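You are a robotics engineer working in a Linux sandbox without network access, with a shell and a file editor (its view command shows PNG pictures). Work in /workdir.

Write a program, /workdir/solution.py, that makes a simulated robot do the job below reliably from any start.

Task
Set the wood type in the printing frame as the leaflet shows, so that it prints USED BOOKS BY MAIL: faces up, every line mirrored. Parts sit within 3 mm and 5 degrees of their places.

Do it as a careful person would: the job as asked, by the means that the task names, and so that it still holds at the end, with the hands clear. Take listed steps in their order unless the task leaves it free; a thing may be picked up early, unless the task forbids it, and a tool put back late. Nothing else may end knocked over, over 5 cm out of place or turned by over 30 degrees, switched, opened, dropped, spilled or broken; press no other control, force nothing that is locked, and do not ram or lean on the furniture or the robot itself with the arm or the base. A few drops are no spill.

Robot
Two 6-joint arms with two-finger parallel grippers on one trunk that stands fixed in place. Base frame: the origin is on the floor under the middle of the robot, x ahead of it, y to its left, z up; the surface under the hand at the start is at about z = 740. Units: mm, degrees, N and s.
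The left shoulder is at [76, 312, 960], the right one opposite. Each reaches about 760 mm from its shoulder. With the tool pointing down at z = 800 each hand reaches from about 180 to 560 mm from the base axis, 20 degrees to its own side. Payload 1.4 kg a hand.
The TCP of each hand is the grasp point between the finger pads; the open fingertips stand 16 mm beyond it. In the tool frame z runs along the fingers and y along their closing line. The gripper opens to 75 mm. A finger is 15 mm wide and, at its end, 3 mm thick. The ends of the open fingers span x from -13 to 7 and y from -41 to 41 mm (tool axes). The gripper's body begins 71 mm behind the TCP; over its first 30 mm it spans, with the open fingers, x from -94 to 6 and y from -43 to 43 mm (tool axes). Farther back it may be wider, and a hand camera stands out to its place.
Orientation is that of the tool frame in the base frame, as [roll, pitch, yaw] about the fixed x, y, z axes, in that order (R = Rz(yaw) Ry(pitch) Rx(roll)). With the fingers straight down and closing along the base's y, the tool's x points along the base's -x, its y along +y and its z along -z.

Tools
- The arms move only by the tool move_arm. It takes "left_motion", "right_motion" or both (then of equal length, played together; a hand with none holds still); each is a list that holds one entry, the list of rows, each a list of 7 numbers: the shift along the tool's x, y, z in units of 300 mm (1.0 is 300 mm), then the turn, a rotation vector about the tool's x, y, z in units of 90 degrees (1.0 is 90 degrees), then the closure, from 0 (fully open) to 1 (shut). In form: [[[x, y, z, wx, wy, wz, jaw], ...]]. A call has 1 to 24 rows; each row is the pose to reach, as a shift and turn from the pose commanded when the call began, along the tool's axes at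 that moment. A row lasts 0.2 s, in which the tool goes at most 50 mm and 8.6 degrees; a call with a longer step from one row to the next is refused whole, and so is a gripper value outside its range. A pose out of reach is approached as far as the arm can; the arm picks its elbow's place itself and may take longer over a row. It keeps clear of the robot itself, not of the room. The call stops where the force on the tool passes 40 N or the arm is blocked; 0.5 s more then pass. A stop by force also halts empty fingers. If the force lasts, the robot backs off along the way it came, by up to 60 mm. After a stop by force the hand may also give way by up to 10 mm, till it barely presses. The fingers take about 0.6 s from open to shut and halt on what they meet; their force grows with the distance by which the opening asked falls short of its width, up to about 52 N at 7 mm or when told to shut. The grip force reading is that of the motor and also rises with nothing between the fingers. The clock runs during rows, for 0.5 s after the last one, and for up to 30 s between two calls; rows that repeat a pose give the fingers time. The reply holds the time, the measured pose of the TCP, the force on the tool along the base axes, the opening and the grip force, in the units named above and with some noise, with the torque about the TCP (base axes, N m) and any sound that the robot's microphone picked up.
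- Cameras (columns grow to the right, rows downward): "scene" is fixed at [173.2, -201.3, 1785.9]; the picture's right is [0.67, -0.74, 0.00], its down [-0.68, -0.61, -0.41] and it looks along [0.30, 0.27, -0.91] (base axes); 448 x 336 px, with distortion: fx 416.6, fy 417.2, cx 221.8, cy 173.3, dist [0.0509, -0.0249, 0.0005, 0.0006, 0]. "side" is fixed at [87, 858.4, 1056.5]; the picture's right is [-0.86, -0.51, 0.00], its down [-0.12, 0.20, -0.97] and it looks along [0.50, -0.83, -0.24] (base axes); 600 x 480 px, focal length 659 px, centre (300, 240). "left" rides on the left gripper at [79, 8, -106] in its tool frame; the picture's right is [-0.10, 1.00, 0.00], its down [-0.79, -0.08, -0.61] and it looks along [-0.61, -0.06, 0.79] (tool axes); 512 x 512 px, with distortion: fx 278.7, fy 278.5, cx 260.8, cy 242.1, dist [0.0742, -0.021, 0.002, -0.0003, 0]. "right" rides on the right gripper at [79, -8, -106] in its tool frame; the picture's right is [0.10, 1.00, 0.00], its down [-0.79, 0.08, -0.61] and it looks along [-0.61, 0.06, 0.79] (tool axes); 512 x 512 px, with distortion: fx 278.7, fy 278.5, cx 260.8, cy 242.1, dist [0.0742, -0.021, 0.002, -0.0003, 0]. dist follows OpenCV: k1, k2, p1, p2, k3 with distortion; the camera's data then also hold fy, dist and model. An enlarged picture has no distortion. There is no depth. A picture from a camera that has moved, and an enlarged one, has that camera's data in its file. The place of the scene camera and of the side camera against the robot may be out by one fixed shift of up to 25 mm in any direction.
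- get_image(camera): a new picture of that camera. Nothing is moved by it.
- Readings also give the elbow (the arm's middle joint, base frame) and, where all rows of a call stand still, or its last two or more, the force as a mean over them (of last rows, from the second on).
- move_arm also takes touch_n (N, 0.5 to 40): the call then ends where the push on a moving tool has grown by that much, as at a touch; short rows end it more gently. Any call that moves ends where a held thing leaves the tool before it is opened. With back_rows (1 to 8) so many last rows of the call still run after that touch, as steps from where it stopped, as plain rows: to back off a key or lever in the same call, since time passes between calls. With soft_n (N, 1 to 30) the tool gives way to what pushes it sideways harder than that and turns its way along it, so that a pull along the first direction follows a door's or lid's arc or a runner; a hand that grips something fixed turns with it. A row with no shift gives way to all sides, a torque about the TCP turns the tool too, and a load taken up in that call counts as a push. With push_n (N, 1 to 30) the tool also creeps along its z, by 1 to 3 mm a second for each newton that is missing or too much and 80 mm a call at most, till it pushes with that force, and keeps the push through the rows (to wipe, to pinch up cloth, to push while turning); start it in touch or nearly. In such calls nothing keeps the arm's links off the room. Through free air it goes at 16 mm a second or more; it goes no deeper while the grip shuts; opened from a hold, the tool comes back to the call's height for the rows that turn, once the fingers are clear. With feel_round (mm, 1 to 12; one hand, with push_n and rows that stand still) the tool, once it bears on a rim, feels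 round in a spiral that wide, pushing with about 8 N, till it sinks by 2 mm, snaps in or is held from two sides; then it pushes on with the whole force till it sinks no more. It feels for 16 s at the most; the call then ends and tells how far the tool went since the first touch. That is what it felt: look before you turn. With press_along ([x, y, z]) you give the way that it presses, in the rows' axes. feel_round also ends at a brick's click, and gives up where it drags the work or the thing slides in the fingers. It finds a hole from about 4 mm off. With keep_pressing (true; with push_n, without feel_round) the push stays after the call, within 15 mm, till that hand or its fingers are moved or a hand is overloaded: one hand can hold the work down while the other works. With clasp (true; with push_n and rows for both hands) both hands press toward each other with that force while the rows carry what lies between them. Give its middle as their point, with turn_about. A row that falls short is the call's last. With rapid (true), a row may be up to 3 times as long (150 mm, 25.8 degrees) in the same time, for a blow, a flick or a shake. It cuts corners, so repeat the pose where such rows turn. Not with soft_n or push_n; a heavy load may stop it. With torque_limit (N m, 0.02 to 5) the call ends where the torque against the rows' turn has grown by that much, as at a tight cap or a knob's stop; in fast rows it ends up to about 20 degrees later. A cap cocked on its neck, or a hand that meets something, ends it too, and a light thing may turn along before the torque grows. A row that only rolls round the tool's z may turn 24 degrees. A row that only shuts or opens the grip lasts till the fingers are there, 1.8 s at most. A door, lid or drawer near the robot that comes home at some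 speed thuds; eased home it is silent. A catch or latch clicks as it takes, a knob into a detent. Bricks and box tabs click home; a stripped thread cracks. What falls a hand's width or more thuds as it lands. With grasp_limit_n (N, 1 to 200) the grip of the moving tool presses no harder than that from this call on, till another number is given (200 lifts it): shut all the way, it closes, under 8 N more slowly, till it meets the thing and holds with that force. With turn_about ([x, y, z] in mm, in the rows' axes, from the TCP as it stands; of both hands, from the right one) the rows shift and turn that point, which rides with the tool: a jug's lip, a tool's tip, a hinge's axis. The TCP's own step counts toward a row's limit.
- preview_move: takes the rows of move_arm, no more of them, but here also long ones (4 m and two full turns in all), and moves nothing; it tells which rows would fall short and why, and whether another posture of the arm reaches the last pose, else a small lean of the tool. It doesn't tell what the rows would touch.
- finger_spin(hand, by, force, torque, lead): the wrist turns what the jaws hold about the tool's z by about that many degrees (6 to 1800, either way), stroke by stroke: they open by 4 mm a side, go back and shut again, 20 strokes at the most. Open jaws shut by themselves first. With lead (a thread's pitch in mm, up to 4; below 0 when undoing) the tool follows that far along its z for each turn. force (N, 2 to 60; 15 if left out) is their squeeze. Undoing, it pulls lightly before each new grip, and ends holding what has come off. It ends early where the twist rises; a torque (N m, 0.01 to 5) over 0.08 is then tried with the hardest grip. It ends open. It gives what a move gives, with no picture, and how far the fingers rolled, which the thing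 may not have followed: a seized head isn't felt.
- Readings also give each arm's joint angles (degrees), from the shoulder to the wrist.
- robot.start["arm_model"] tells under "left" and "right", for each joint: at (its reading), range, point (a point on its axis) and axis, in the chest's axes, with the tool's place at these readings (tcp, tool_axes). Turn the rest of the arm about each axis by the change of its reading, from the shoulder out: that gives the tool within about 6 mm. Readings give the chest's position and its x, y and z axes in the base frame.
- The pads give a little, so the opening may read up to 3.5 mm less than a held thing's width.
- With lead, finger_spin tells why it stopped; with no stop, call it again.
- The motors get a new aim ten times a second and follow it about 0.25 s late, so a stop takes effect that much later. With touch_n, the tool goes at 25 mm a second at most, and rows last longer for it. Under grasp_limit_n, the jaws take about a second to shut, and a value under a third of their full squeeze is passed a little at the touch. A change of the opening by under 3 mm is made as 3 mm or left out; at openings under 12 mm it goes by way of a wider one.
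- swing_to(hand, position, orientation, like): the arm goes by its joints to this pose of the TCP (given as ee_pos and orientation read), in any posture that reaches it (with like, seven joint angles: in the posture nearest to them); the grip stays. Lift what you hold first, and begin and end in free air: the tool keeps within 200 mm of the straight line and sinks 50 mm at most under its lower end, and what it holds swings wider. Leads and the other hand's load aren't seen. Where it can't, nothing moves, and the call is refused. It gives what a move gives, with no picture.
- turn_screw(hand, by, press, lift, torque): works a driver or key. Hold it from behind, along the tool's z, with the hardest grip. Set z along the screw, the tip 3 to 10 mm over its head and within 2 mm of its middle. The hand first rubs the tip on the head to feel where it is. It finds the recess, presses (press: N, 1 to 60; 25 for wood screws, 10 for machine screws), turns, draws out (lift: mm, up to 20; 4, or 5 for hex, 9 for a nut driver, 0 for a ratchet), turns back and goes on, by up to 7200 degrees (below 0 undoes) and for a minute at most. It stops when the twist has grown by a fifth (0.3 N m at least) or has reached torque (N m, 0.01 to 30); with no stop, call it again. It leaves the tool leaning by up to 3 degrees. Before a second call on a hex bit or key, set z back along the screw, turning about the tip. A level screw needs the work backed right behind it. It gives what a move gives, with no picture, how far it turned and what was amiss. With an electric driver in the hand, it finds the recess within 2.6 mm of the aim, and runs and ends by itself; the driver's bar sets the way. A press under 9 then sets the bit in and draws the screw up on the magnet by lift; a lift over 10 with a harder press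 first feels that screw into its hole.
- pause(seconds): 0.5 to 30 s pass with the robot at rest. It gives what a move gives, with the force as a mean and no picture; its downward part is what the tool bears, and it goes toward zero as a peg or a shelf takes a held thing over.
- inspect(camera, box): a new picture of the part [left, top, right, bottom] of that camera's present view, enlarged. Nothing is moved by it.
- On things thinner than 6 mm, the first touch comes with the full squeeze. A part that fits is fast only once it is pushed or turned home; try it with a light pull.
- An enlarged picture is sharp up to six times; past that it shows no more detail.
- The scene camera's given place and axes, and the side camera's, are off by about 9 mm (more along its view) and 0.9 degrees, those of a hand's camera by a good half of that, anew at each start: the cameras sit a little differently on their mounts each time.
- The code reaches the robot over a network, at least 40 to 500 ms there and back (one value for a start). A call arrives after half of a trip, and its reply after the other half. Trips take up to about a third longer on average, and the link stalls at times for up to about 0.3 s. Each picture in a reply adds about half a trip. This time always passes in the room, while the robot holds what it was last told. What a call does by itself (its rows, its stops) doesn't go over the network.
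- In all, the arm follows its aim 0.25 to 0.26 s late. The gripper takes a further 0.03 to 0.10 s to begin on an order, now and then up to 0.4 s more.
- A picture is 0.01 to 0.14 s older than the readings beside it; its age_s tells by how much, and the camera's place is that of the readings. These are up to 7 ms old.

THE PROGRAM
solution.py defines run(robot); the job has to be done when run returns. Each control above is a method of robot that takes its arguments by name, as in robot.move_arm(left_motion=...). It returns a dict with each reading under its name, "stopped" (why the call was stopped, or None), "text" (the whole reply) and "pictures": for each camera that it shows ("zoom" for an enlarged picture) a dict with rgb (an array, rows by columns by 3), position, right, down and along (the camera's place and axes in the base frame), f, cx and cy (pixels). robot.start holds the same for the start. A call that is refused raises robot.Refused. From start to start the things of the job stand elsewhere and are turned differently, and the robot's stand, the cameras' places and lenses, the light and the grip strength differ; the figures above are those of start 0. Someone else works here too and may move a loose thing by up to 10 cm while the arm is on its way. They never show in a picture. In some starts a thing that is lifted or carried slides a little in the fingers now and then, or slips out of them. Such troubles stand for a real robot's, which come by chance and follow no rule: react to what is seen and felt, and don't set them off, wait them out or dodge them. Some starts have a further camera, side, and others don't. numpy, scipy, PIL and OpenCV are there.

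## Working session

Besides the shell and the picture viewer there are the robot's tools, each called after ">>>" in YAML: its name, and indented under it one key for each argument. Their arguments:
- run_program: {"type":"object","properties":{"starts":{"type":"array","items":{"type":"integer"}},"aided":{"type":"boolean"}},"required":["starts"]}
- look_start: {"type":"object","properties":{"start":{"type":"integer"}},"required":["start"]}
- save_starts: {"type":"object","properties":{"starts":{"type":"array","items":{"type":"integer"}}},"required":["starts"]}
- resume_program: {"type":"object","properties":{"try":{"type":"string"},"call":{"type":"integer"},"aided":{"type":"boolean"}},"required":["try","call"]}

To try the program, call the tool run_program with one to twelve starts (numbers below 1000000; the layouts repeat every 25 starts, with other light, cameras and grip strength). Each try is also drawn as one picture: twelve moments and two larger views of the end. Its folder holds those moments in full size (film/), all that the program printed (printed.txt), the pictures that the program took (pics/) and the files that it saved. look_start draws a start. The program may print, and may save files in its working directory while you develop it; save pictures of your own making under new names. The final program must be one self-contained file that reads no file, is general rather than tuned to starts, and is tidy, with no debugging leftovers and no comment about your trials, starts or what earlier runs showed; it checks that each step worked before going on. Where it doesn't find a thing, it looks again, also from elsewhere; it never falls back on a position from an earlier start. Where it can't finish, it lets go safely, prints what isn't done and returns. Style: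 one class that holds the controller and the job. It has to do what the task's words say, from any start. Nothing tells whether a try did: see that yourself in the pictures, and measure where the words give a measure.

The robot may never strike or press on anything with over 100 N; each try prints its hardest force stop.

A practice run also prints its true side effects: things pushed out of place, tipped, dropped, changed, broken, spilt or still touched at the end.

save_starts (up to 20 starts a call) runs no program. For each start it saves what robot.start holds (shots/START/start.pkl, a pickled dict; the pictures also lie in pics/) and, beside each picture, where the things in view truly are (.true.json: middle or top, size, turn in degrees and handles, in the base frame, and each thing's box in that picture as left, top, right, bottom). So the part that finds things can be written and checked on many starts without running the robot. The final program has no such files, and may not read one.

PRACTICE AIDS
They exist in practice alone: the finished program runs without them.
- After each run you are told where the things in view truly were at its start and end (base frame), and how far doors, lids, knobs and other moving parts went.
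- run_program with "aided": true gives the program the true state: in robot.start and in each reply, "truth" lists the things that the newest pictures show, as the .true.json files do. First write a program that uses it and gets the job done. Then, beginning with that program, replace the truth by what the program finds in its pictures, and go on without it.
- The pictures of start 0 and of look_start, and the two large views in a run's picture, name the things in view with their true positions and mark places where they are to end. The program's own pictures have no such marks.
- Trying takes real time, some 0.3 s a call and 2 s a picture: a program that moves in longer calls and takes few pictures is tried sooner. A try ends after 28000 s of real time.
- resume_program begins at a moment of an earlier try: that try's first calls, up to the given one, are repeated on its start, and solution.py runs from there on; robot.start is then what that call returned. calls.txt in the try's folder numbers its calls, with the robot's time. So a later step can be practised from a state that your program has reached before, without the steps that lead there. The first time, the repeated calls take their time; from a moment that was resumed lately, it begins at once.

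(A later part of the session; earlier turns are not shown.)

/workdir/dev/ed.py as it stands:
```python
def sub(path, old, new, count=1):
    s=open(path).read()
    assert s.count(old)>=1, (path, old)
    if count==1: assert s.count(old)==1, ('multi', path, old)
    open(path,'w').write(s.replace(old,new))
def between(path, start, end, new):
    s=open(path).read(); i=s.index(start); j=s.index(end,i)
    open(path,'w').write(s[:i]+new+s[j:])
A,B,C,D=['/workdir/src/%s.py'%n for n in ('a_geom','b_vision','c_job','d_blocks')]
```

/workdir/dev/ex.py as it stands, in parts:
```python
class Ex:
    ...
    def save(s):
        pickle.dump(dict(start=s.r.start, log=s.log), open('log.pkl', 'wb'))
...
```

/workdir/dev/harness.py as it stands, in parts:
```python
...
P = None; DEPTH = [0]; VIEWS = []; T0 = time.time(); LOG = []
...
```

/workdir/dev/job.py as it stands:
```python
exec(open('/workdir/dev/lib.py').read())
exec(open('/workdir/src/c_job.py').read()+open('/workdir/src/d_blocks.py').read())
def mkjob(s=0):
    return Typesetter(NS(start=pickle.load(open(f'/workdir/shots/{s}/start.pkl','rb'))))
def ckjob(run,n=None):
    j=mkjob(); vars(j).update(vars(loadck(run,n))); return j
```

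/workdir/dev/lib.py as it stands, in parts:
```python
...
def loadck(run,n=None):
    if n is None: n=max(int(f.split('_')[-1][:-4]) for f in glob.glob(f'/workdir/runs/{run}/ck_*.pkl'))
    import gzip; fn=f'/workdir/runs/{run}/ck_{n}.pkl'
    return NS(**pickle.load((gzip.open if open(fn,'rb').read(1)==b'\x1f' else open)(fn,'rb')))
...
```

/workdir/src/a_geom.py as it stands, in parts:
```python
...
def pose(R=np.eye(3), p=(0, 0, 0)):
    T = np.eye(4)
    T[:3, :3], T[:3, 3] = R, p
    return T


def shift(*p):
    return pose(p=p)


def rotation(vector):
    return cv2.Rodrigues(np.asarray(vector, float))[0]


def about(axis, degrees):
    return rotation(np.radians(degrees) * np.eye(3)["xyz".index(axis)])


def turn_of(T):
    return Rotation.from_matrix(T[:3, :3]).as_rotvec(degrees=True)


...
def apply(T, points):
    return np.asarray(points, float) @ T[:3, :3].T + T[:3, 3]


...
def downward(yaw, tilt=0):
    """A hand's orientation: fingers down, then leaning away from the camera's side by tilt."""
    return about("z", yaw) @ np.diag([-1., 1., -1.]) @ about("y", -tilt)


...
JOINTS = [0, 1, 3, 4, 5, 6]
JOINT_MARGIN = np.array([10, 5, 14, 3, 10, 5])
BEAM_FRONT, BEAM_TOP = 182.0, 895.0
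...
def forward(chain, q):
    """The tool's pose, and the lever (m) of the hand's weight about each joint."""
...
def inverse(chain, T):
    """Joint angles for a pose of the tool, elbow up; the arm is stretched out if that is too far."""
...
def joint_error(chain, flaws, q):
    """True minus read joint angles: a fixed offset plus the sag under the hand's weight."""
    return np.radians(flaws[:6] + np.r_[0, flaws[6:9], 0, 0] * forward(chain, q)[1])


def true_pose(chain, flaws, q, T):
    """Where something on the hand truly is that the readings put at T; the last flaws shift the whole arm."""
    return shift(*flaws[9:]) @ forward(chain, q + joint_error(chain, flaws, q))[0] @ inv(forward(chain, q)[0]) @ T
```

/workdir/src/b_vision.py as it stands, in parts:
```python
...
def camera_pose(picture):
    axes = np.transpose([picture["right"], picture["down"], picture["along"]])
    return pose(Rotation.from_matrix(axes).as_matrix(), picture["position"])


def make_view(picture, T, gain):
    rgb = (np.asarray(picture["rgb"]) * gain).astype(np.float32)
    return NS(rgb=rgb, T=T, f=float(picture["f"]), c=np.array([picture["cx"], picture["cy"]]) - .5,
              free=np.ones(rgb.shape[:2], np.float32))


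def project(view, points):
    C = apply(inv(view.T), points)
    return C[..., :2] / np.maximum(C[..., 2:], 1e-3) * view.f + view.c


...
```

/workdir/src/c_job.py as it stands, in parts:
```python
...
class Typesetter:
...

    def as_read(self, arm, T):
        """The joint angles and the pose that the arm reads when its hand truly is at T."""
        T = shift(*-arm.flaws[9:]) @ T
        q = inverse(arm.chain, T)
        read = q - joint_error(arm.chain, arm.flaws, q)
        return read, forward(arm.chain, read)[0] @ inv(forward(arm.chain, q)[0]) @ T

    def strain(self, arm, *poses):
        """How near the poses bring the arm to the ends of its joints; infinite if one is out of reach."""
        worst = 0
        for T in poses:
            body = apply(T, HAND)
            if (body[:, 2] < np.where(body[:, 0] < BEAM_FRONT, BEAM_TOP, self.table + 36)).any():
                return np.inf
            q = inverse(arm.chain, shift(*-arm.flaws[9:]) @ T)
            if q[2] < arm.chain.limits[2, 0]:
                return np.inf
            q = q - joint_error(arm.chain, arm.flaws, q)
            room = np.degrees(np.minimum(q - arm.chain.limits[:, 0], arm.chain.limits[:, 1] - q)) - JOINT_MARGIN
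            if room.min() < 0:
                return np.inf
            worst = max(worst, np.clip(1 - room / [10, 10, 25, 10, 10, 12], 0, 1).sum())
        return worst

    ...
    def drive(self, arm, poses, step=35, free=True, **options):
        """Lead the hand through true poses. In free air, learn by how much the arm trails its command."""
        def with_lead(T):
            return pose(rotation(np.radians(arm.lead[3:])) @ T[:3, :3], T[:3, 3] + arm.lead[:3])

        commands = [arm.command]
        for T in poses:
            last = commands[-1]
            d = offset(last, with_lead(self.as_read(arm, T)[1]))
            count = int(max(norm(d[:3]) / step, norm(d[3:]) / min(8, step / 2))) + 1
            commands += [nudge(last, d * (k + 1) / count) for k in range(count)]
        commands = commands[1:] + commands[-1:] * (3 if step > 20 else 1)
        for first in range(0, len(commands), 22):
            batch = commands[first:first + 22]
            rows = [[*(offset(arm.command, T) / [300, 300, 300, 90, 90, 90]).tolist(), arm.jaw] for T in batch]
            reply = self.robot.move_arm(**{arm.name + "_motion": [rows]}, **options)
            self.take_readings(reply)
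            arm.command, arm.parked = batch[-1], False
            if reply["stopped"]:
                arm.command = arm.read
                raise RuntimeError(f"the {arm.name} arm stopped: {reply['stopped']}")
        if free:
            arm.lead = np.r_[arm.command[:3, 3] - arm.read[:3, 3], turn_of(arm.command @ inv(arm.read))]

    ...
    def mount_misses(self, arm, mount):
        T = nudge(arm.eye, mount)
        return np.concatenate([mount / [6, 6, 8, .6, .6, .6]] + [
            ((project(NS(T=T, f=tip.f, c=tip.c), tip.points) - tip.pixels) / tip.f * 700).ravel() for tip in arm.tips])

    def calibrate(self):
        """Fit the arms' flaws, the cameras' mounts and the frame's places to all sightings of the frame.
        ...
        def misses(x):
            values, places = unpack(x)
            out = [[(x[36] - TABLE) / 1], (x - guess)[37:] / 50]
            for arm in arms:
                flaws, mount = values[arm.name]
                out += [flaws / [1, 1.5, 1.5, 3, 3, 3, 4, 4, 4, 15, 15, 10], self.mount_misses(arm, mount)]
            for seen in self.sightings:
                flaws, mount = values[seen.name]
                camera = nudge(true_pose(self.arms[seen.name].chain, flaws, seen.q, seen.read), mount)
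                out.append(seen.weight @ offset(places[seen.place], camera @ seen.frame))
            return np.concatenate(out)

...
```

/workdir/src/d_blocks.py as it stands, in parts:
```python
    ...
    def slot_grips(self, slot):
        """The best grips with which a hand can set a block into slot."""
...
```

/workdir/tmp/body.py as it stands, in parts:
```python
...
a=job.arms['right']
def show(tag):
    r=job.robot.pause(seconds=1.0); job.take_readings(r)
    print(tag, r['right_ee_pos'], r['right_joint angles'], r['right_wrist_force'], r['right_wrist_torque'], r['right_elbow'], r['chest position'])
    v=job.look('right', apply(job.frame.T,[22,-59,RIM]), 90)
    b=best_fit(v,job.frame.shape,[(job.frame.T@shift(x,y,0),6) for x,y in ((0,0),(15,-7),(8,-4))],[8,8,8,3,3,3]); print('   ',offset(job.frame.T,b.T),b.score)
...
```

>>> resume_program:
  try: "runs/020_start3"
  call: 728

```text
start 3: the program ran to its end; ended at 1229 s after 18 calls; force stops 2, the hardest at 40 N; side effects: type is still touched; picture: runs/021_start3/film.png
truly, at the start (base frame, mm): printing frame middle [518.0, 66.0, 749.0], turned 64.0 degrees; star block middle [631.0, 371.0, 756.0], turned -88.0 degrees; letter u block middle [535.0, 397.0, 756.0], turned -9.0 degrees; letter s block middle [472.0, 297.0, 756.0], turned -90.0 degrees; letter e block middle [550.0, 442.0, 756.0], turned -87.0 degrees; letter d block middle [475.0, -210.0, 756.0], turned -89.0 degrees; star block middle [635.0, -138.0, 756.0], turned -89.0 degrees; large letter b block middle [470.0, 441.0, 756.0], turned -86.0 degrees; large letter o block middle [555.0, -138.0, 756.0], turned -94.0 degrees; large letter o block middle [552.0, 298.0, 756.0], turned -94.0 degrees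; large letter k block middle [475.0, -282.0, 756.0], turned -86.0 degrees; large letter s block middle [630.0, 443.0, 756.0], turned -88.0 degrees; letter b block middle [471.0, 369.0, 756.0], turned -87.0 degrees; letter y block middle [475.0, -138.0, 756.0], turned -92.0 degrees; blank block middle [526.0, -217.0, 754.0], turned 136.0 degrees; letter m block middle [632.0, 299.0, 756.0], turned -92.0 degrees
truly, at the end (base frame, mm): printing frame middle [388.0, 61.0, 749.0], turned 64.0 degrees; star block middle [305.0, 27.0, 758.0], turned 64.0 degrees; letter u block middle [350.0, 119.0, 758.0], turned 64.0 degrees; letter s block middle [339.0, 95.0, 758.0], turned 64.0 degrees; letter e block middle [329.0, 75.0, 758.0], turned 64.0 degrees; letter d block middle [319.0, 53.0, 758.0], turned 64.0 degrees; star block middle [364.0, 146.0, 758.0], turned 64.0 degrees; large letter b block middle [416.0, 120.0, 758.0], turned 64.0 degrees; large letter o block middle [402.0, 90.0, 758.0], turned 64.0 degrees; large letter o block middle [386.0, 58.0, 758.0], turned 64.0 degrees; large letter k block middle [371.0, 28.0, 758.0], turned 64.0 degrees; large letter s block middle [358.0, 0.0, 758.0], turned 64.0 degrees; letter b block middle [471.0, 369.0, 756.0], turned -87.0 degrees; letter y block middle [475.0, -138.0, 756.0], turned -92.0 degrees; blank block middle [431.0, 43.0, 794.0], turned -115.0 degrees; letter m block middle [440.0, 34.0, 758.0], turned 64.0 degrees
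ngles: [-22.0, 2.4, 0.0, 118.4, 59.2, 89.8, -19.3]
left_elbow: [89.0, 312.0, 1223.9]
right_ee_pos: [431.6, 62.9, 799.6]
right_orientation: [170.1, 12.1, -119.6]
right_wrist_force: [2.2, 2.3, -1.0]
right_mean force: [-24.82, -21.95, -5.66]
right_wrist_torque: [-0.03, 0.04, 0.0]
right_width: 35.3
right_gripper_force: 22.0
right_joint angles: [41.7, 73.8, 0.0, 28.1, 69.9, 76.8, -18.9]
right_elbow: [263.8, -117.9, 1034.1]
right joints allow a turn a
up [432.7, 64.0, 800.6] [41.7, 73.5, 0.0, 28.3, 69.4, 76.8, -18.9] [2.2, 1.9, -0.1] [-0.03, -0.02, 0.01] [264.1, -117.9, 1035.0] [0.0, -0.1, 960.0]
    [11.6 -5.5  3.3  1.  -0.1  0.1] 0.7338316450658101
clock: 1222.8
left_ee_pos: [268.5, 399.5, 909.7]
left_orientation: [-179.9, 0.1, -177.2]
left_wrist_force: [-0.6, -0.5, -0.3]
left_mean force: [-0.15, 0.28, 0.14]
left_wrist_torque: [0.01, 0.01, 0.01]
left_width: 45.6
left_gripper_force: 0.1
left_joint angles: [-22.0, 2.4, 0.0, 118.4, 59.2, 89.8, -19.3]
left_elbow: [89.0, 312.0, 1223.9]
right_ee_pos: [435.3, 66.0, 807.1]
right_orientation: [170.6, 13.4, -119.5]
right_wrist_force: [-2.3, -1.8, 0.0]
right_mean force: [-2.3, -1.49, -0.43]
right_wrist_torque: [-0.01, 0.04, 0.03]
right_width: 35.3
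right_gripper_force: 21.7
right_joint angles: [41.6, 73.1, 0.0, 27.6, 69.6, 76.8, -18.9]
right_elbow: [264.1, -119.2, 1036.9]
right joints allow a turn
up [435.3, 66.0, 807.1] [41.6, 73.1, 0.0, 27.6, 69.6, 76.8, -18.9] [-2.1, -1.3, 0.2] [-0.04, 0.0, -0.01] [264.1, -119.2, 1036.9] [0.0, -0.1, 960.0]
    [11.9 -5.9  2.8  1.1  0.1  0.1] 0.756280491616072
clock: 1227.2
left_ee_pos: [268.5, 399.5, 909.7]
left_orientation: [-179.9, 0.1, -177.2]
left_wrist_force: [-0.2, -0.1, 0.1]
left_mean force: [0.23, -0.04, 0.06]
left_wrist_torque: [-0.03, 0.01, -0.03]
left_width: 45.6
left_gripper_force: 0.0
left_joint angles: [-22.0, 2.4, 0.0, 118.4, 59.2, 89.8, -19.3]
left_elbow: [89.0, 312.0, 1223.9]
right_ee_pos: [434.7, 64.2, 808.3]
right_orientation: [170.5, 13.1, -119.6]
right_wrist_force: [-1.3, -0.9, 0.1]
right_mean force: [-0.14, 0.04, -0.5]
right_wrist_torque: [0.0, -0.02, 0.03]
right_width: 35.3
right_gripper_force: 21.4
right_joint angles: [41.5, 73.0, 0.0, 27.7, 70.0, 76.8, -18.9]
right_elbow: [264.1, -119.2, 1036.9]
right joints allow a turn 
up [434.8, 64.2, 808.4] [41.5, 73.0, 0.0, 27.7, 70.0, 76.8, -18.9] [-0.8, -0.5, 0.2] [0.01, -0.04, 0.0] [264.1, -119.2, 1036.9] [0.0, -0.1, 960.0]
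    [12.  -6.   3.2  1.1 -0.   0.1] 0.7698359841206979
set 15 real 438 s; calls 746 ; mishaps 0
```

```bash
cd /workdir && cut -c1-420 runs/021_start3/printed.txt | grep -v '^left_' | head -40; ls runs/021_start3; python3 -c "
from PIL import Image; import numpy as np,glob
ims=[Image.open(f).convert('RGB') for f in sorted(glob.glob('/workdir/runs/021_start3/dbg_*.png'))]
W=sum(i.width for i in ims); c=Image.new('RGB',(W,max(i.height for i in ims))); x=0
for i in ims: c.paste(i,(x,0)); x+=i.width
c.save('/workdir/tmp/show.png')"
```

```text
a [444.3, 74.4, 816.2] [41.7, 72.6, 0.0, 26.6, 67.8, 76.8, -18.9] [-5.7, -4.3, -0.4] [0.01, 0.03, -0.04] [263.1, -119.0, 1039.1] [0.0, -0.1, 960.0]
    [14.1 -6.6  3.6  0.8 -0.1  0.1] 0.7582241970352827
b [444.3, 74.4, 816.1] [41.7, 72.6, 0.0, 26.6, 67.8, 76.9, -18.9] [-4.3, -5.0, -0.9] [0.0, 0.0, -0.01] [263.1, -119.0, 1039.1] [0.0, -0.1, 960.0]
    [14.2 -6.6  3.6  0.8 -0.1  0.1] 0.7607700688989981
clock: 1218.7
right_ee_pos: [431.6, 62.9, 799.6]
right_orientation: [170.1, 12.1, -119.6]
right_wrist_force: [2.2, 2.3, -1.0]
right_mean force: [-24.82, -21.95, -5.66]
right_wrist_torque: [-0.03, 0.04, 0.0]
right_width: 35.3
right_gripper_force: 22.0
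right_joint angles: [41.7, 73.8, 0.0, 28.1, 69.9, 76.8, -18.9]
right_elbow: [263.8, -117.9, 1034.1]
right joints allow a turn a
up [432.7, 64.0, 800.6] [41.7, 73.5, 0.0, 28.3, 69.4, 76.8, -18.9] [2.2, 1.9, -0.1] [-0.03, -0.02, 0.01] [264.1, -117.9, 1035.0] [0.0, -0.1, 960.0]
    [11.6 -5.5  3.3  1.  -0.1  0.1] 0.7338316450658101
clock: 1222.8
right_ee_pos: [435.3, 66.0, 807.1]
right_orientation: [170.6, 13.4, -119.5]
right_wrist_force: [-2.3, -1.8, 0.0]
right_mean force: [-2.3, -1.49, -0.43]
right_wrist_torque: [-0.01, 0.04, 0.03]
right_width: 35.3
right_gripper_force: 21.7
right_joint angles: [41.6, 73.1, 0.0, 27.6, 69.6, 76.8, -18.9]
right_elbow: [264.1, -119.2, 1036.9]
right joints allow a turn
up [435.3, 66.0, 807.1] [41.6, 73.1, 0.0, 27.6, 69.6, 76.8, -18.9] [-2.1, -1.3, 0.2] [-0.04, 0.0, -0.01] [264.1, -119.2, 1036.9] [0.0, -0.1, 960.0]
    [11.9 -5.9  2.8  1.1  0.1  0.1] 0.756280491616072
clock: 1227.2
right_ee_pos: [434.7, 64.2, 808.3]
right_orientation: [170.5, 13.1, -119.6]
right_wrist_force: [-1.3, -0.9, 0.1]
right_mean force: [-0.14, 0.04, -0.5]
right_wrist_torque: [0.0, -0.02, 0.03]
right_width: 35.3
right_gripper_force: 21.4
right_joint angles: [41.5, 73.0, 0.0, 27.7, 70.0, 76.8, -18.9]
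right_elbow: [264.1, -119.2, 1036.9]
calls.txt
ck_746.pkl
dbg_scene.png
dbg_side.png
dbg_zoom.png
film
film.png
log.txt
pics
printed.txt
solution.py
v
```

View /workdir/tmp/show.png

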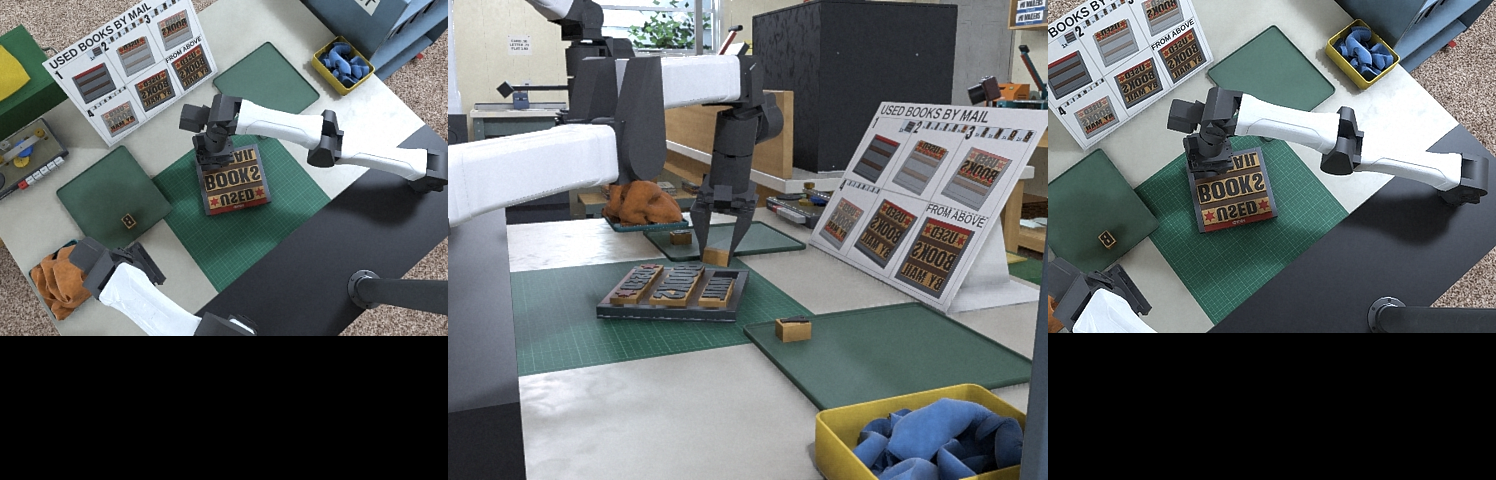

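```bash
cd /workdir && cat > dev/t27.py <<'EOF'
exec(open('/workdir/dev/job.py').read())
run='020_start3'
ns=sorted(int(f.split('_')[-1][:-4]) for f in glob.glob(f'/workdir/runs/{run}/ck_*.pkl'))
for n in ns:
    c=loadck(run,n); a=c.arms['right']
    if a.parked or n<330: continue
    T=forward(a.chain,a.q)[0]
    print(n,np.degrees(a.q).round(0),(a.read[:3,3]-T[:3,3]).round(1),turn_of(a.read@inv(T)).round(1),a.lead[:3].round(1))
print(np.degrees(a.chain.at))
T=forward(a.chain,a.q)[0]; print(np.degrees(inverse(a.chain,shift(500,0,0)@T)))
EOF
python3 dev/t27.py
```

```text
355 [-3. 36. 96. 43. 91. 84.] [0.6 0.1 0. ] [-0.1 -0.1  0. ] [-0.2  0.  -1.5]
381 [-3. 36. 94. 44. 91. 81.] [-0.   0.4 -0. ] [ 0.  -0.   0.1] [ 0.8  0.1 -0.4]
400 [ 50.  53.  68.  53.  89. -13.] [ 0.3  0.2 -0. ] [0.1 0.  0. ] [-0.2 -1.3  1.9]
435 [ 24.  76.  29.  70.  93. -62.] [-0.2  0.5 -0.1] [0. 0. 0.] [-0.3  0.3 -1.6]
460 [ 24.  69.  36.  70.  91. -61.] [ 0.7 -0.1  0.6] [ 0.  -0.1 -0. ] [-4.3 -2.8 -5.3]
491 [ 38.  23. 118.  25.  97.  39.] [0.3 0.4 0.3] [ 0.   0.  -0.1] [-0.2  0.5  0.3]
575 [  17.   18.  125.   38.   67. -103.] [ 0.5 -0.   0.1] [ 0.  -0.1  0. ] [-0.5 -1.   1.4]
583 [ 25.  22. 119.  34.  90.  -4.] [-0.4  0.3 -0.2] [0.  0.1 0. ] [1.1 2.1 2.3]
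600 [ 42.  47.  78.  47.  89. -21.] [0.1 0.3 0.3] [ 0. -0. -0.] [ 0.9  0.6 -0.1]
618 [  17.   17.  126.   37.   67. -102.] [-0.   0.1 -0.1] [-0.  0. -0.] [-0.   0.4 -0.2]
625 [ 25.  22. 118.  34.  90.  -4.] [ 0.   0.5 -0. ] [ 0. -0.  0.] [0.9 1.5 2.2]
638 [ 42.  52.  68.  53.  89. -21.] [ 0.   0.1 -0.2] [-0.  0. -0.] [ 0.1  1.  -1. ]
652 [-3. 52. 67. 55. 90. 91.] [-0.1  0.6 -0.3] [-0.   0.   0.1] [1.8 0.5 3. ]
666 [ 44.  63.  49.  64.  90. -19.] [-0.   0.5  0.4] [-0.  -0.   0.1] [ 0.  -0.8 -1. ]
715 [10. 46. 77. 45. 99. 54.] [0.  0.8 0.2] [0.  0.  0.1] [2.2 1.3 1.9]
728 [ 42.  72.  26.  68.  77. -19.] [-0.2  0.3  0.3] [-0.   0.   0.1] [-0.9 -0.2 -0.5]
729 [ 42.  73.  30.  68.  77. -19.] [ 0.   0.3 -0.3] [-0.  0.  0.] [-0.9 -0.2 -0.5]
730 [ 42.  72.  29.  70.  77. -19.] [ 0.2  0.4 -0.1] [ 0.  -0.1  0. ] [-0.9 -0.2 -0.5]
731 [ 42.  75.  27.  71.  77. -19.] [ 0.2 -0.1 -0.1] [ 0. -0. -0.] [-0.9 -0.2 -0.5]
732 [ 42.  75.  28.  72.  77. -19.] [0.  0.7 0.2] [ 0.1 -0.1  0. ] [-0.9 -0.2 -0.5]
793 [ 35.  28. 110.  34.  91.  37.] [-0.1 -0.   0.2] [ 0.  0. -0.] [-3.7 -4.  17. ]
[-25.14   5.27  96.44  78.19  90.39 -25.04]
[-8.16 75.65 13.76 85.26 91.38 -6.72]
```

```bash
cd /workdir && ls runs/021_start3/pics; cat > dev/t28.py <<'EOF'
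exec(open('/workdir/dev/job.py').read())
import json
from PIL import Image
j=ckjob('020_start3',728); a=j.arms['right']
f=sorted(glob.glob('/workdir/runs/021_start3/pics/*side.json'))[0]; P=json.load(open(f)); im=np.array(Image.open(f[:-4]+'png').convert('RGB'))
P['rgb']=im; v=make_view(P,camera_pose(P),np.ones(3))
def pts(q):
    T=np.eye(4); out=[]
    for axis,point,angle in zip(a.chain.axes,a.chain.points,q-a.chain.at):
        out.append(apply(T,point)); R=rotation(axis*angle); T=T@pose(R,point-R@point)
    return np.array(out+[(T@a.chain.tip)[:3,3]])
im=cv2.resize(im,None,fx=2,fy=2)
for q,col in ((np.radians([41.7,72.6,26.6,67.8,76.8,-18.9]),(255,0,0)),(np.radians([41.7,64.6,42.6,59.8,76.8,-18.9]),(0,0,255))):
    p=pts(q); print(p[[2,3,6]]); uv=project(v,p[1:])*2
    cv2.polylines(im,[uv.astype(np.int32)],False,col,1)
    for u in uv: cv2.circle(im,tuple(u.astype(int).tolist()),4,col,-1)
Image.fromarray(im[:700]).save('/workdir/tmp/show.png')
EOF
python3 dev/t28.py
```

```text
786_zoom.json
786_zoom.png
788_zoom.json
788_zoom.png
790_zoom.json
790_zoom.png
791_scene.json
791_scene.png
792_scene.json
792_scene.png
793_scene.json
793_scene.png
794_side.json
794_side.png
795_zoom.json
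795_zoom.png
798_zoom.json
798_zoom.png
801_zoom.json
801_zoom.png
804_zoom.json
804_zoom.png
[[ 262.98 -119.28 1038.91]
 [ 450.79   47.91 1058.94]
 [ 444.63   74.72  816.59]]
[[ 252.95 -128.21 1073.21]
 [ 441.01   39.2  1058.05]
 [ 434.85   66.01  815.7 ]]
```

View /workdir/tmp/show.png

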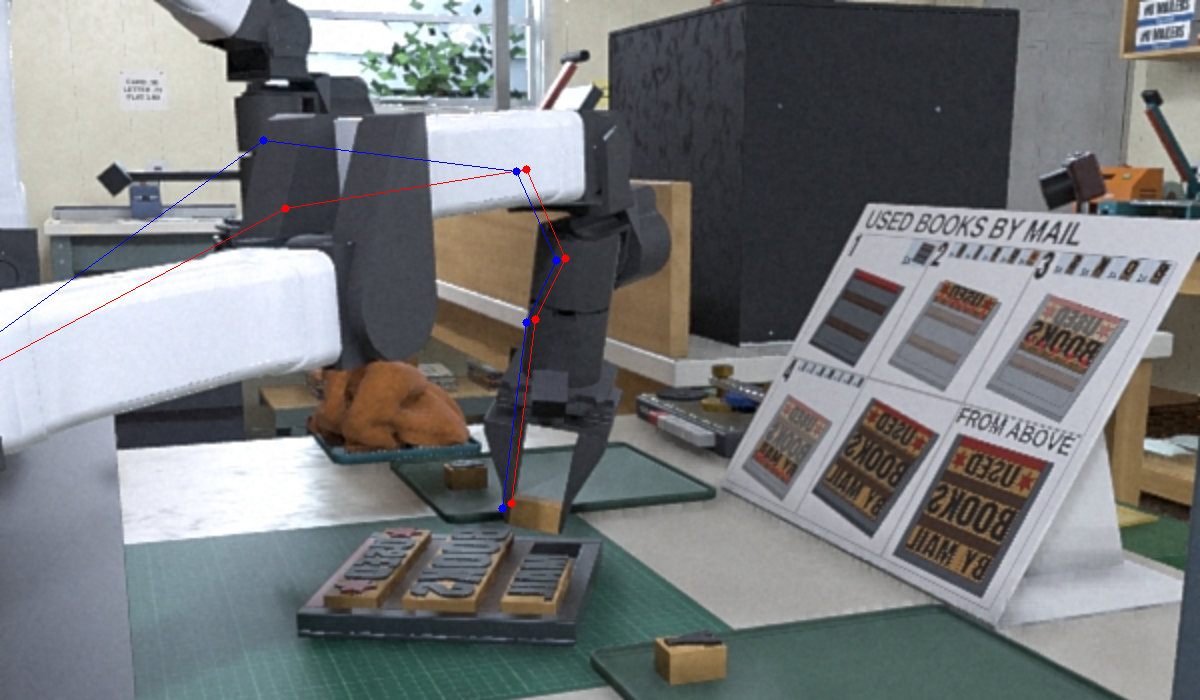

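```bash
cd /workdir && cat > dev/t29.py <<'EOF'
exec(open('/workdir/dev/job.py').read())
def margin(chain,T):
    (swivel,pitch,_,_,lean,roll),(base,shoulder,elbow,knuckle,_,_)=chain.axes,chain.points
    for s in np.arange(-40,120,.5):
        d=np.r_[(T[:3,3]-base)[:2],0]; d/=norm(d)
        if np.degrees(inverse(chain,shift(*d*s)@T)[2])<13.9: return s
    return 120
true={0:(365,23,2),1:(368,59,114),2:(376,-40,130),3:(388,61,64)}
for s in range(4):
    j=ckjob(f'020_start{s}'); d=np.r_[np.array(true[s][:2])-j.frame.T[:2,3],740-j.table]
    print(s,'true-mine',d)
    for a in j.arms.values():
        out=[]
        for p,yaw,tilt in (((440,-60*a.side,812),60*-a.side,10),((555,190*a.side,800),-90,0),((635,320*a.side,800),0,-20)):
            T=pose(downward(yaw,tilt),p)
            out.append((margin(a.chain,shift(*d)@T),margin(a.chain,T),margin(a.chain,shift(*-a.flaws[9:])@T),margin(a.chain,j.as_read(a,T)[1])))
        print('  ',a.name,a.flaws.round(1),'true/mine/unshifted/read',np.array(out).tolist())
EOF
python3 dev/t29.py
```

```text
0 true-mine [-2.98 -7.06  0.02]
   left [ 0.3 -0.3  0.4 -0.4  4.2 -2.6 -0.2  0.5 -2.  -2.2 -3.5 -0.5] true/mine/unshifted/read [[-0.5, 2.5, 3.0, 3.0], [12.5, 12.0, 11.0, 10.0], [-40.0, -40.0, -40.0, -40.0]]
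   right [ 0.2  0.9  0.9 -1.  -0.7 -0.3 -1.1 -2.4 -1.1  2.4  3.3  3. ] true/mine/unshifted/read [[9.5, 2.5, 7.0, 7.0], [34.5, 31.0, 34.0, 33.5], [-40.0, -40.0, -40.0, -40.0]]
1 true-mine [-8.26 -0.52  0.03]
   left [-0.  -0.2  0.9 -0.7  0.2  1.6  0.1 -1.9  0.3  7.4  1.7  0.8] true/mine/unshifted/read [[8.0, 2.5, 6.5, 6.5], [19.5, 12.0, 18.5, 18.0], [-40.0, -40.0, -40.0, -40.0]]
   right [ 0.3  0.3 -0.4 -3.2  1.2  2.3  0.2 -0.6  2.6 -7.4 -1.7  2.7] true/mine/unshifted/read [[8.5, 2.5, -3.5, -3.5], [39.0, 31.0, 23.5, 24.5], [-40.0, -40.0, -40.0, -40.0]]
2 true-mine [-1.19  0.53  0.03]
   left [ 0.5  0.   0.8 -0.6  1.7  3.2  0.3 -1.5 -0.1 -0.3  0.9  1. ] true/mine/unshifted/read [[4.0, 2.5, 2.0, 2.0], [13.5, 12.0, 11.5, 11.0], [-40.0, -40.0, -40.0, -40.0]]
   right [ 0.5  0.  -0.1 -0.3  2.2  4.   0.7  0.8  0.7  0.3 -1.   2.3] true/mine/unshifted/read [[3.0, 2.5, 2.5, 2.5], [32.0, 31.0, 31.5, 31.5], [-40.0, -40.0, -40.0, -40.0]]
3 true-mine [ 9.86 -1.55 -0.02]
   left [-0.1  0.2  0.9 -0.4  0.2 -2.6  0.  -2.1 -0.2 -9.2 -0.8  2.7] true/mine/unshifted/read [[-5.5, 2.5, -3.0, -3.0], [2.0, 12.0, 4.0, 3.5], [-40.0, -40.0, -40.0, -40.0]]
   right [-0.5 -0.   0.6  5.1 -0.1 -2.  -0.  -1.4 -1.2  9.3  0.7 -4.6] true/mine/unshifted/read [[-4.0, 2.5, 8.5, 8.5], [21.0, 31.0, 39.5, 39.0], [-40.0, -40.0, -40.0, -40.0]]
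```

```bash
cd /workdir && cat > dev/t30.py <<'EOF'
exec(open('/workdir/dev/job.py').read())
true={0:(365,23,2),1:(368,59,114),2:(376,-40,130),3:(388,61,64)}
for s in range(4):
    j=ckjob(f'020_start{s}'); j0=mkjob(s); d=np.r_[np.array(true[s][:2])-j.frame.T[:2,3],740-j.table]
    for a in j.arms.values():
        a0=j0.arms[a.name]
        def err(q): T=forward(a.chain,q)[0]; return (true_pose(a.chain,a.flaws,q,T)[:3,3]+d-T[:3,3]).round(0)
        print(s,a.name,'start',a0.read[:3,3].round(0),err(a0.q),'at',a.chain.tip[:3,3].round(0),err(a.chain.at),[err(inverse(a.chain,pose(downward(0),[x,y*a.side,z]))) for x,y,z in ((330,312,850),(400,200,800),(350,0,800))])
EOF
python3 dev/t30.py | sed 's/array//g'
```

```text
0 left start [ 249.  477. 1014.] [-12.  -0.   1.] at [ 249.  477. 1014.] [-12.  -0.   1.] [([-7.,  2., -0.]), ([-3.,  2., -0.]), ([ 1., -0., -2.])]
0 right start [ 273. -449.  961.] [ 3. -3. -1.] at [ 273. -449.  960.] [ 3. -3. -1.] [([ 0., -1., -1.]), ([-1., -1., -1.]), ([-2., -1., -1.])]
1 left start [229. 502. 961.] [-1.  1. -1.] at [229. 502. 961.] [-1.  1. -1.] [([-1.,  1., -1.]), ([-0.,  1., -1.]), ([ 0.,  0., -0.])]
1 right start [ 289. -424.  961.] [-2. -9.  2.] at [ 289. -425.  961.] [-2. -9.  2.] [([ 0., -3.,  1.]), ([ 0.,  2., -0.]), ([-3.,  9., -0.])]
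2 left start [265. 457. 992.] [-2.  2. -1.] at [265. 457. 992.] [-2.  2. -1.] [([-2.,  2., -1.]), ([-2.,  1., -2.]), ([-1.,  1., -3.])]
2 right start [ 257. -468.  960.] [-2. -1.  2.] at [ 257. -468.  961.] [-2. -1.  2.] [([-1., -1.,  1.]), ([-0., -1., -0.]), ([ 1.,  0., -1.])]
3 left start [344. 194. 961.] [ 1.  1. -0.] at [344. 194. 961.] [ 1.  1. -0.] [([-1.,  0., -0.]), ([-1.,  1., -1.]), ([ 0.,  1., -1.])]
3 right start [ 284. -427.  992.] [-2.  6. -1.] at [ 284. -427.  992.] [-2.  6. -1.] [([-4., -3., -1.]), ([ -3., -11.,  -1.]), ([  4., -20.,  -2.])]
```

```bash
cd /workdir && python3 - <<'EOF'
exec(open('dev/ed.py').read())
sub(A,"JOINT_MARGIN = np.array([10, 5, 14, 3, 10, 5])","JOINT_MARGIN = np.array([10, 5, 35, 3, 10, 5])      # a nearly straight elbow may snap through\nELBOW_LEAST = np.radians(33)")
between(C,"            q = inverse(arm.chain, shift(*-arm.flaws[9:]) @ T)\n            if q[2]","            if room.min() < 0:","""            q = np.array([inverse(arm.chain, T), self.read_joints(arm, T)])
            room = np.degrees(np.minimum(q - arm.chain.limits[:, 0], arm.chain.limits[:, 1] - q)).min(0) - JOINT_MARGIN
""")
sub(C,"room / [10, 10, 25, 10, 10, 12]","room / [10, 10, 15, 10, 10, 12]")
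between(C,"    def as_read(self","    def strain(",'''    def read_joints(self, arm, T):
        q = inverse(arm.chain, shift(*-arm.flaws[9:]) @ T)
        return q - joint_error(arm.chain, arm.flaws, q)

    def command_for(self, arm, T):
        """The pose to command so that the hand truly comes to T, or as near as a bent elbow allows."""
        inward = np.r_[(arm.chain.points[0] - T[:3, 3])[:2], 0]
        for _ in range(40):
            if inverse(arm.chain, T)[2] > ELBOW_LEAST:
                break
            T = shift(*inward / norm(inward)) @ T
        q = self.read_joints(arm, T)
        T = inv(true_pose(arm.chain, arm.flaws, q, np.eye(4))) @ T
        return pose(rotation(np.radians(arm.lead[3:])) @ T[:3, :3], T[:3, 3] + arm.lead[:3])

''')
sub(C,"""        def with_lead(T):
            return pose(rotation(np.radians(arm.lead[3:])) @ T[:3, :3], T[:3, 3] + arm.lead[:3])

""","")
sub(C,"with_lead(self.as_read(arm, T)[1])","self.command_for(arm, T)")
sub(C,"""                out += [flaws / [1, 1.5, 1.5, 3, 3, 3, 4, 4, 4, 15, 15, 10], self.mount_misses(arm, mount)]
""","""                ahead = pose(downward(0), [350, 290 * arm.side, 840])
                out += [flaws[:9] / [1, 1.5, 1.5, 3, 3, 3, 4, 4, 4], self.mount_misses(arm, mount),
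                        (true_pose(arm.chain, flaws, inverse(arm.chain, ahead), ahead) - ahead)[:3, 3] / 4]
""")
EOF
cat > dev/t31.py <<'EOF'
exec(open('/workdir/dev/job.py').read())
true={0:(365,23,2),1:(368,59,114),2:(376,-40,130),3:(388,61,64)}
for s in range(4):
    j=ckjob(f'020_start{s}'); j.calibrate(); j.calibrate(); print(s,np.array(true[s][:2])-j.frame.T[:2,3],j.table,len(j.sightings))
j=mkjob(0)
for x in (350,360,372,385):
  for y in (0,60):
    worst=[]
    for yaw in range(0,180,15):
        j.frame.T=pose(about('z',yaw),[x,y,740.])
        c=[]
        for s in j.slots:
            g=j.slot_grips(s); c.append(g[0].cost if g else np.inf)
        worst.append(max(c))
    print(x,y,np.array(worst).round(1))
EOF
time python3 dev/t31.py
```

```text
0 [-3.17  0.7 ] 740.0879755828852 20
1 [-0.21 -0.56] 740.0108621680519 20
2 [-1.25  0.17] 740.0428947503108 20
3 [-2.38 -2.39] 740.0461266328987 20
350 0 [1.2 1.2 1.2 1.2 0.  0.  0.  0.  0.  1.2 1.2 1.2]
350 60 [1.2 1.2 1.2 1.2 0.  0.  0.  0.  0.  1.2 1.2 1.2]
360 0 [0.1 1.2 1.2 0.  0.  0.  0.  0.  0.  0.  1.2 1.2]
360 60 [0.3 1.2 1.2 0.  0.  0.  0.  0.  0.  0.1 1.2 1.2]
372 0 [1.2 1.  1.2 0.  0.  0.  0.  0.  0.  0.  1.2 1.2]
372 60 [1.2 0.7 0.  0.  0.  0.  0.  0.9 0.8 1.2 0.9 0. ]
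385 0 [1.2 1.2 1.2 0.  0.  0.4 1.1 0.9 0.  0.  1.6 1.2]
385 60 [1.2 1.2 0.4 0.  0.  0.  0.7 1.2 1.2 1.2 1.2 0.5]
real	2m4.002s
user	2m2.925s
sys	0m0.115s
```

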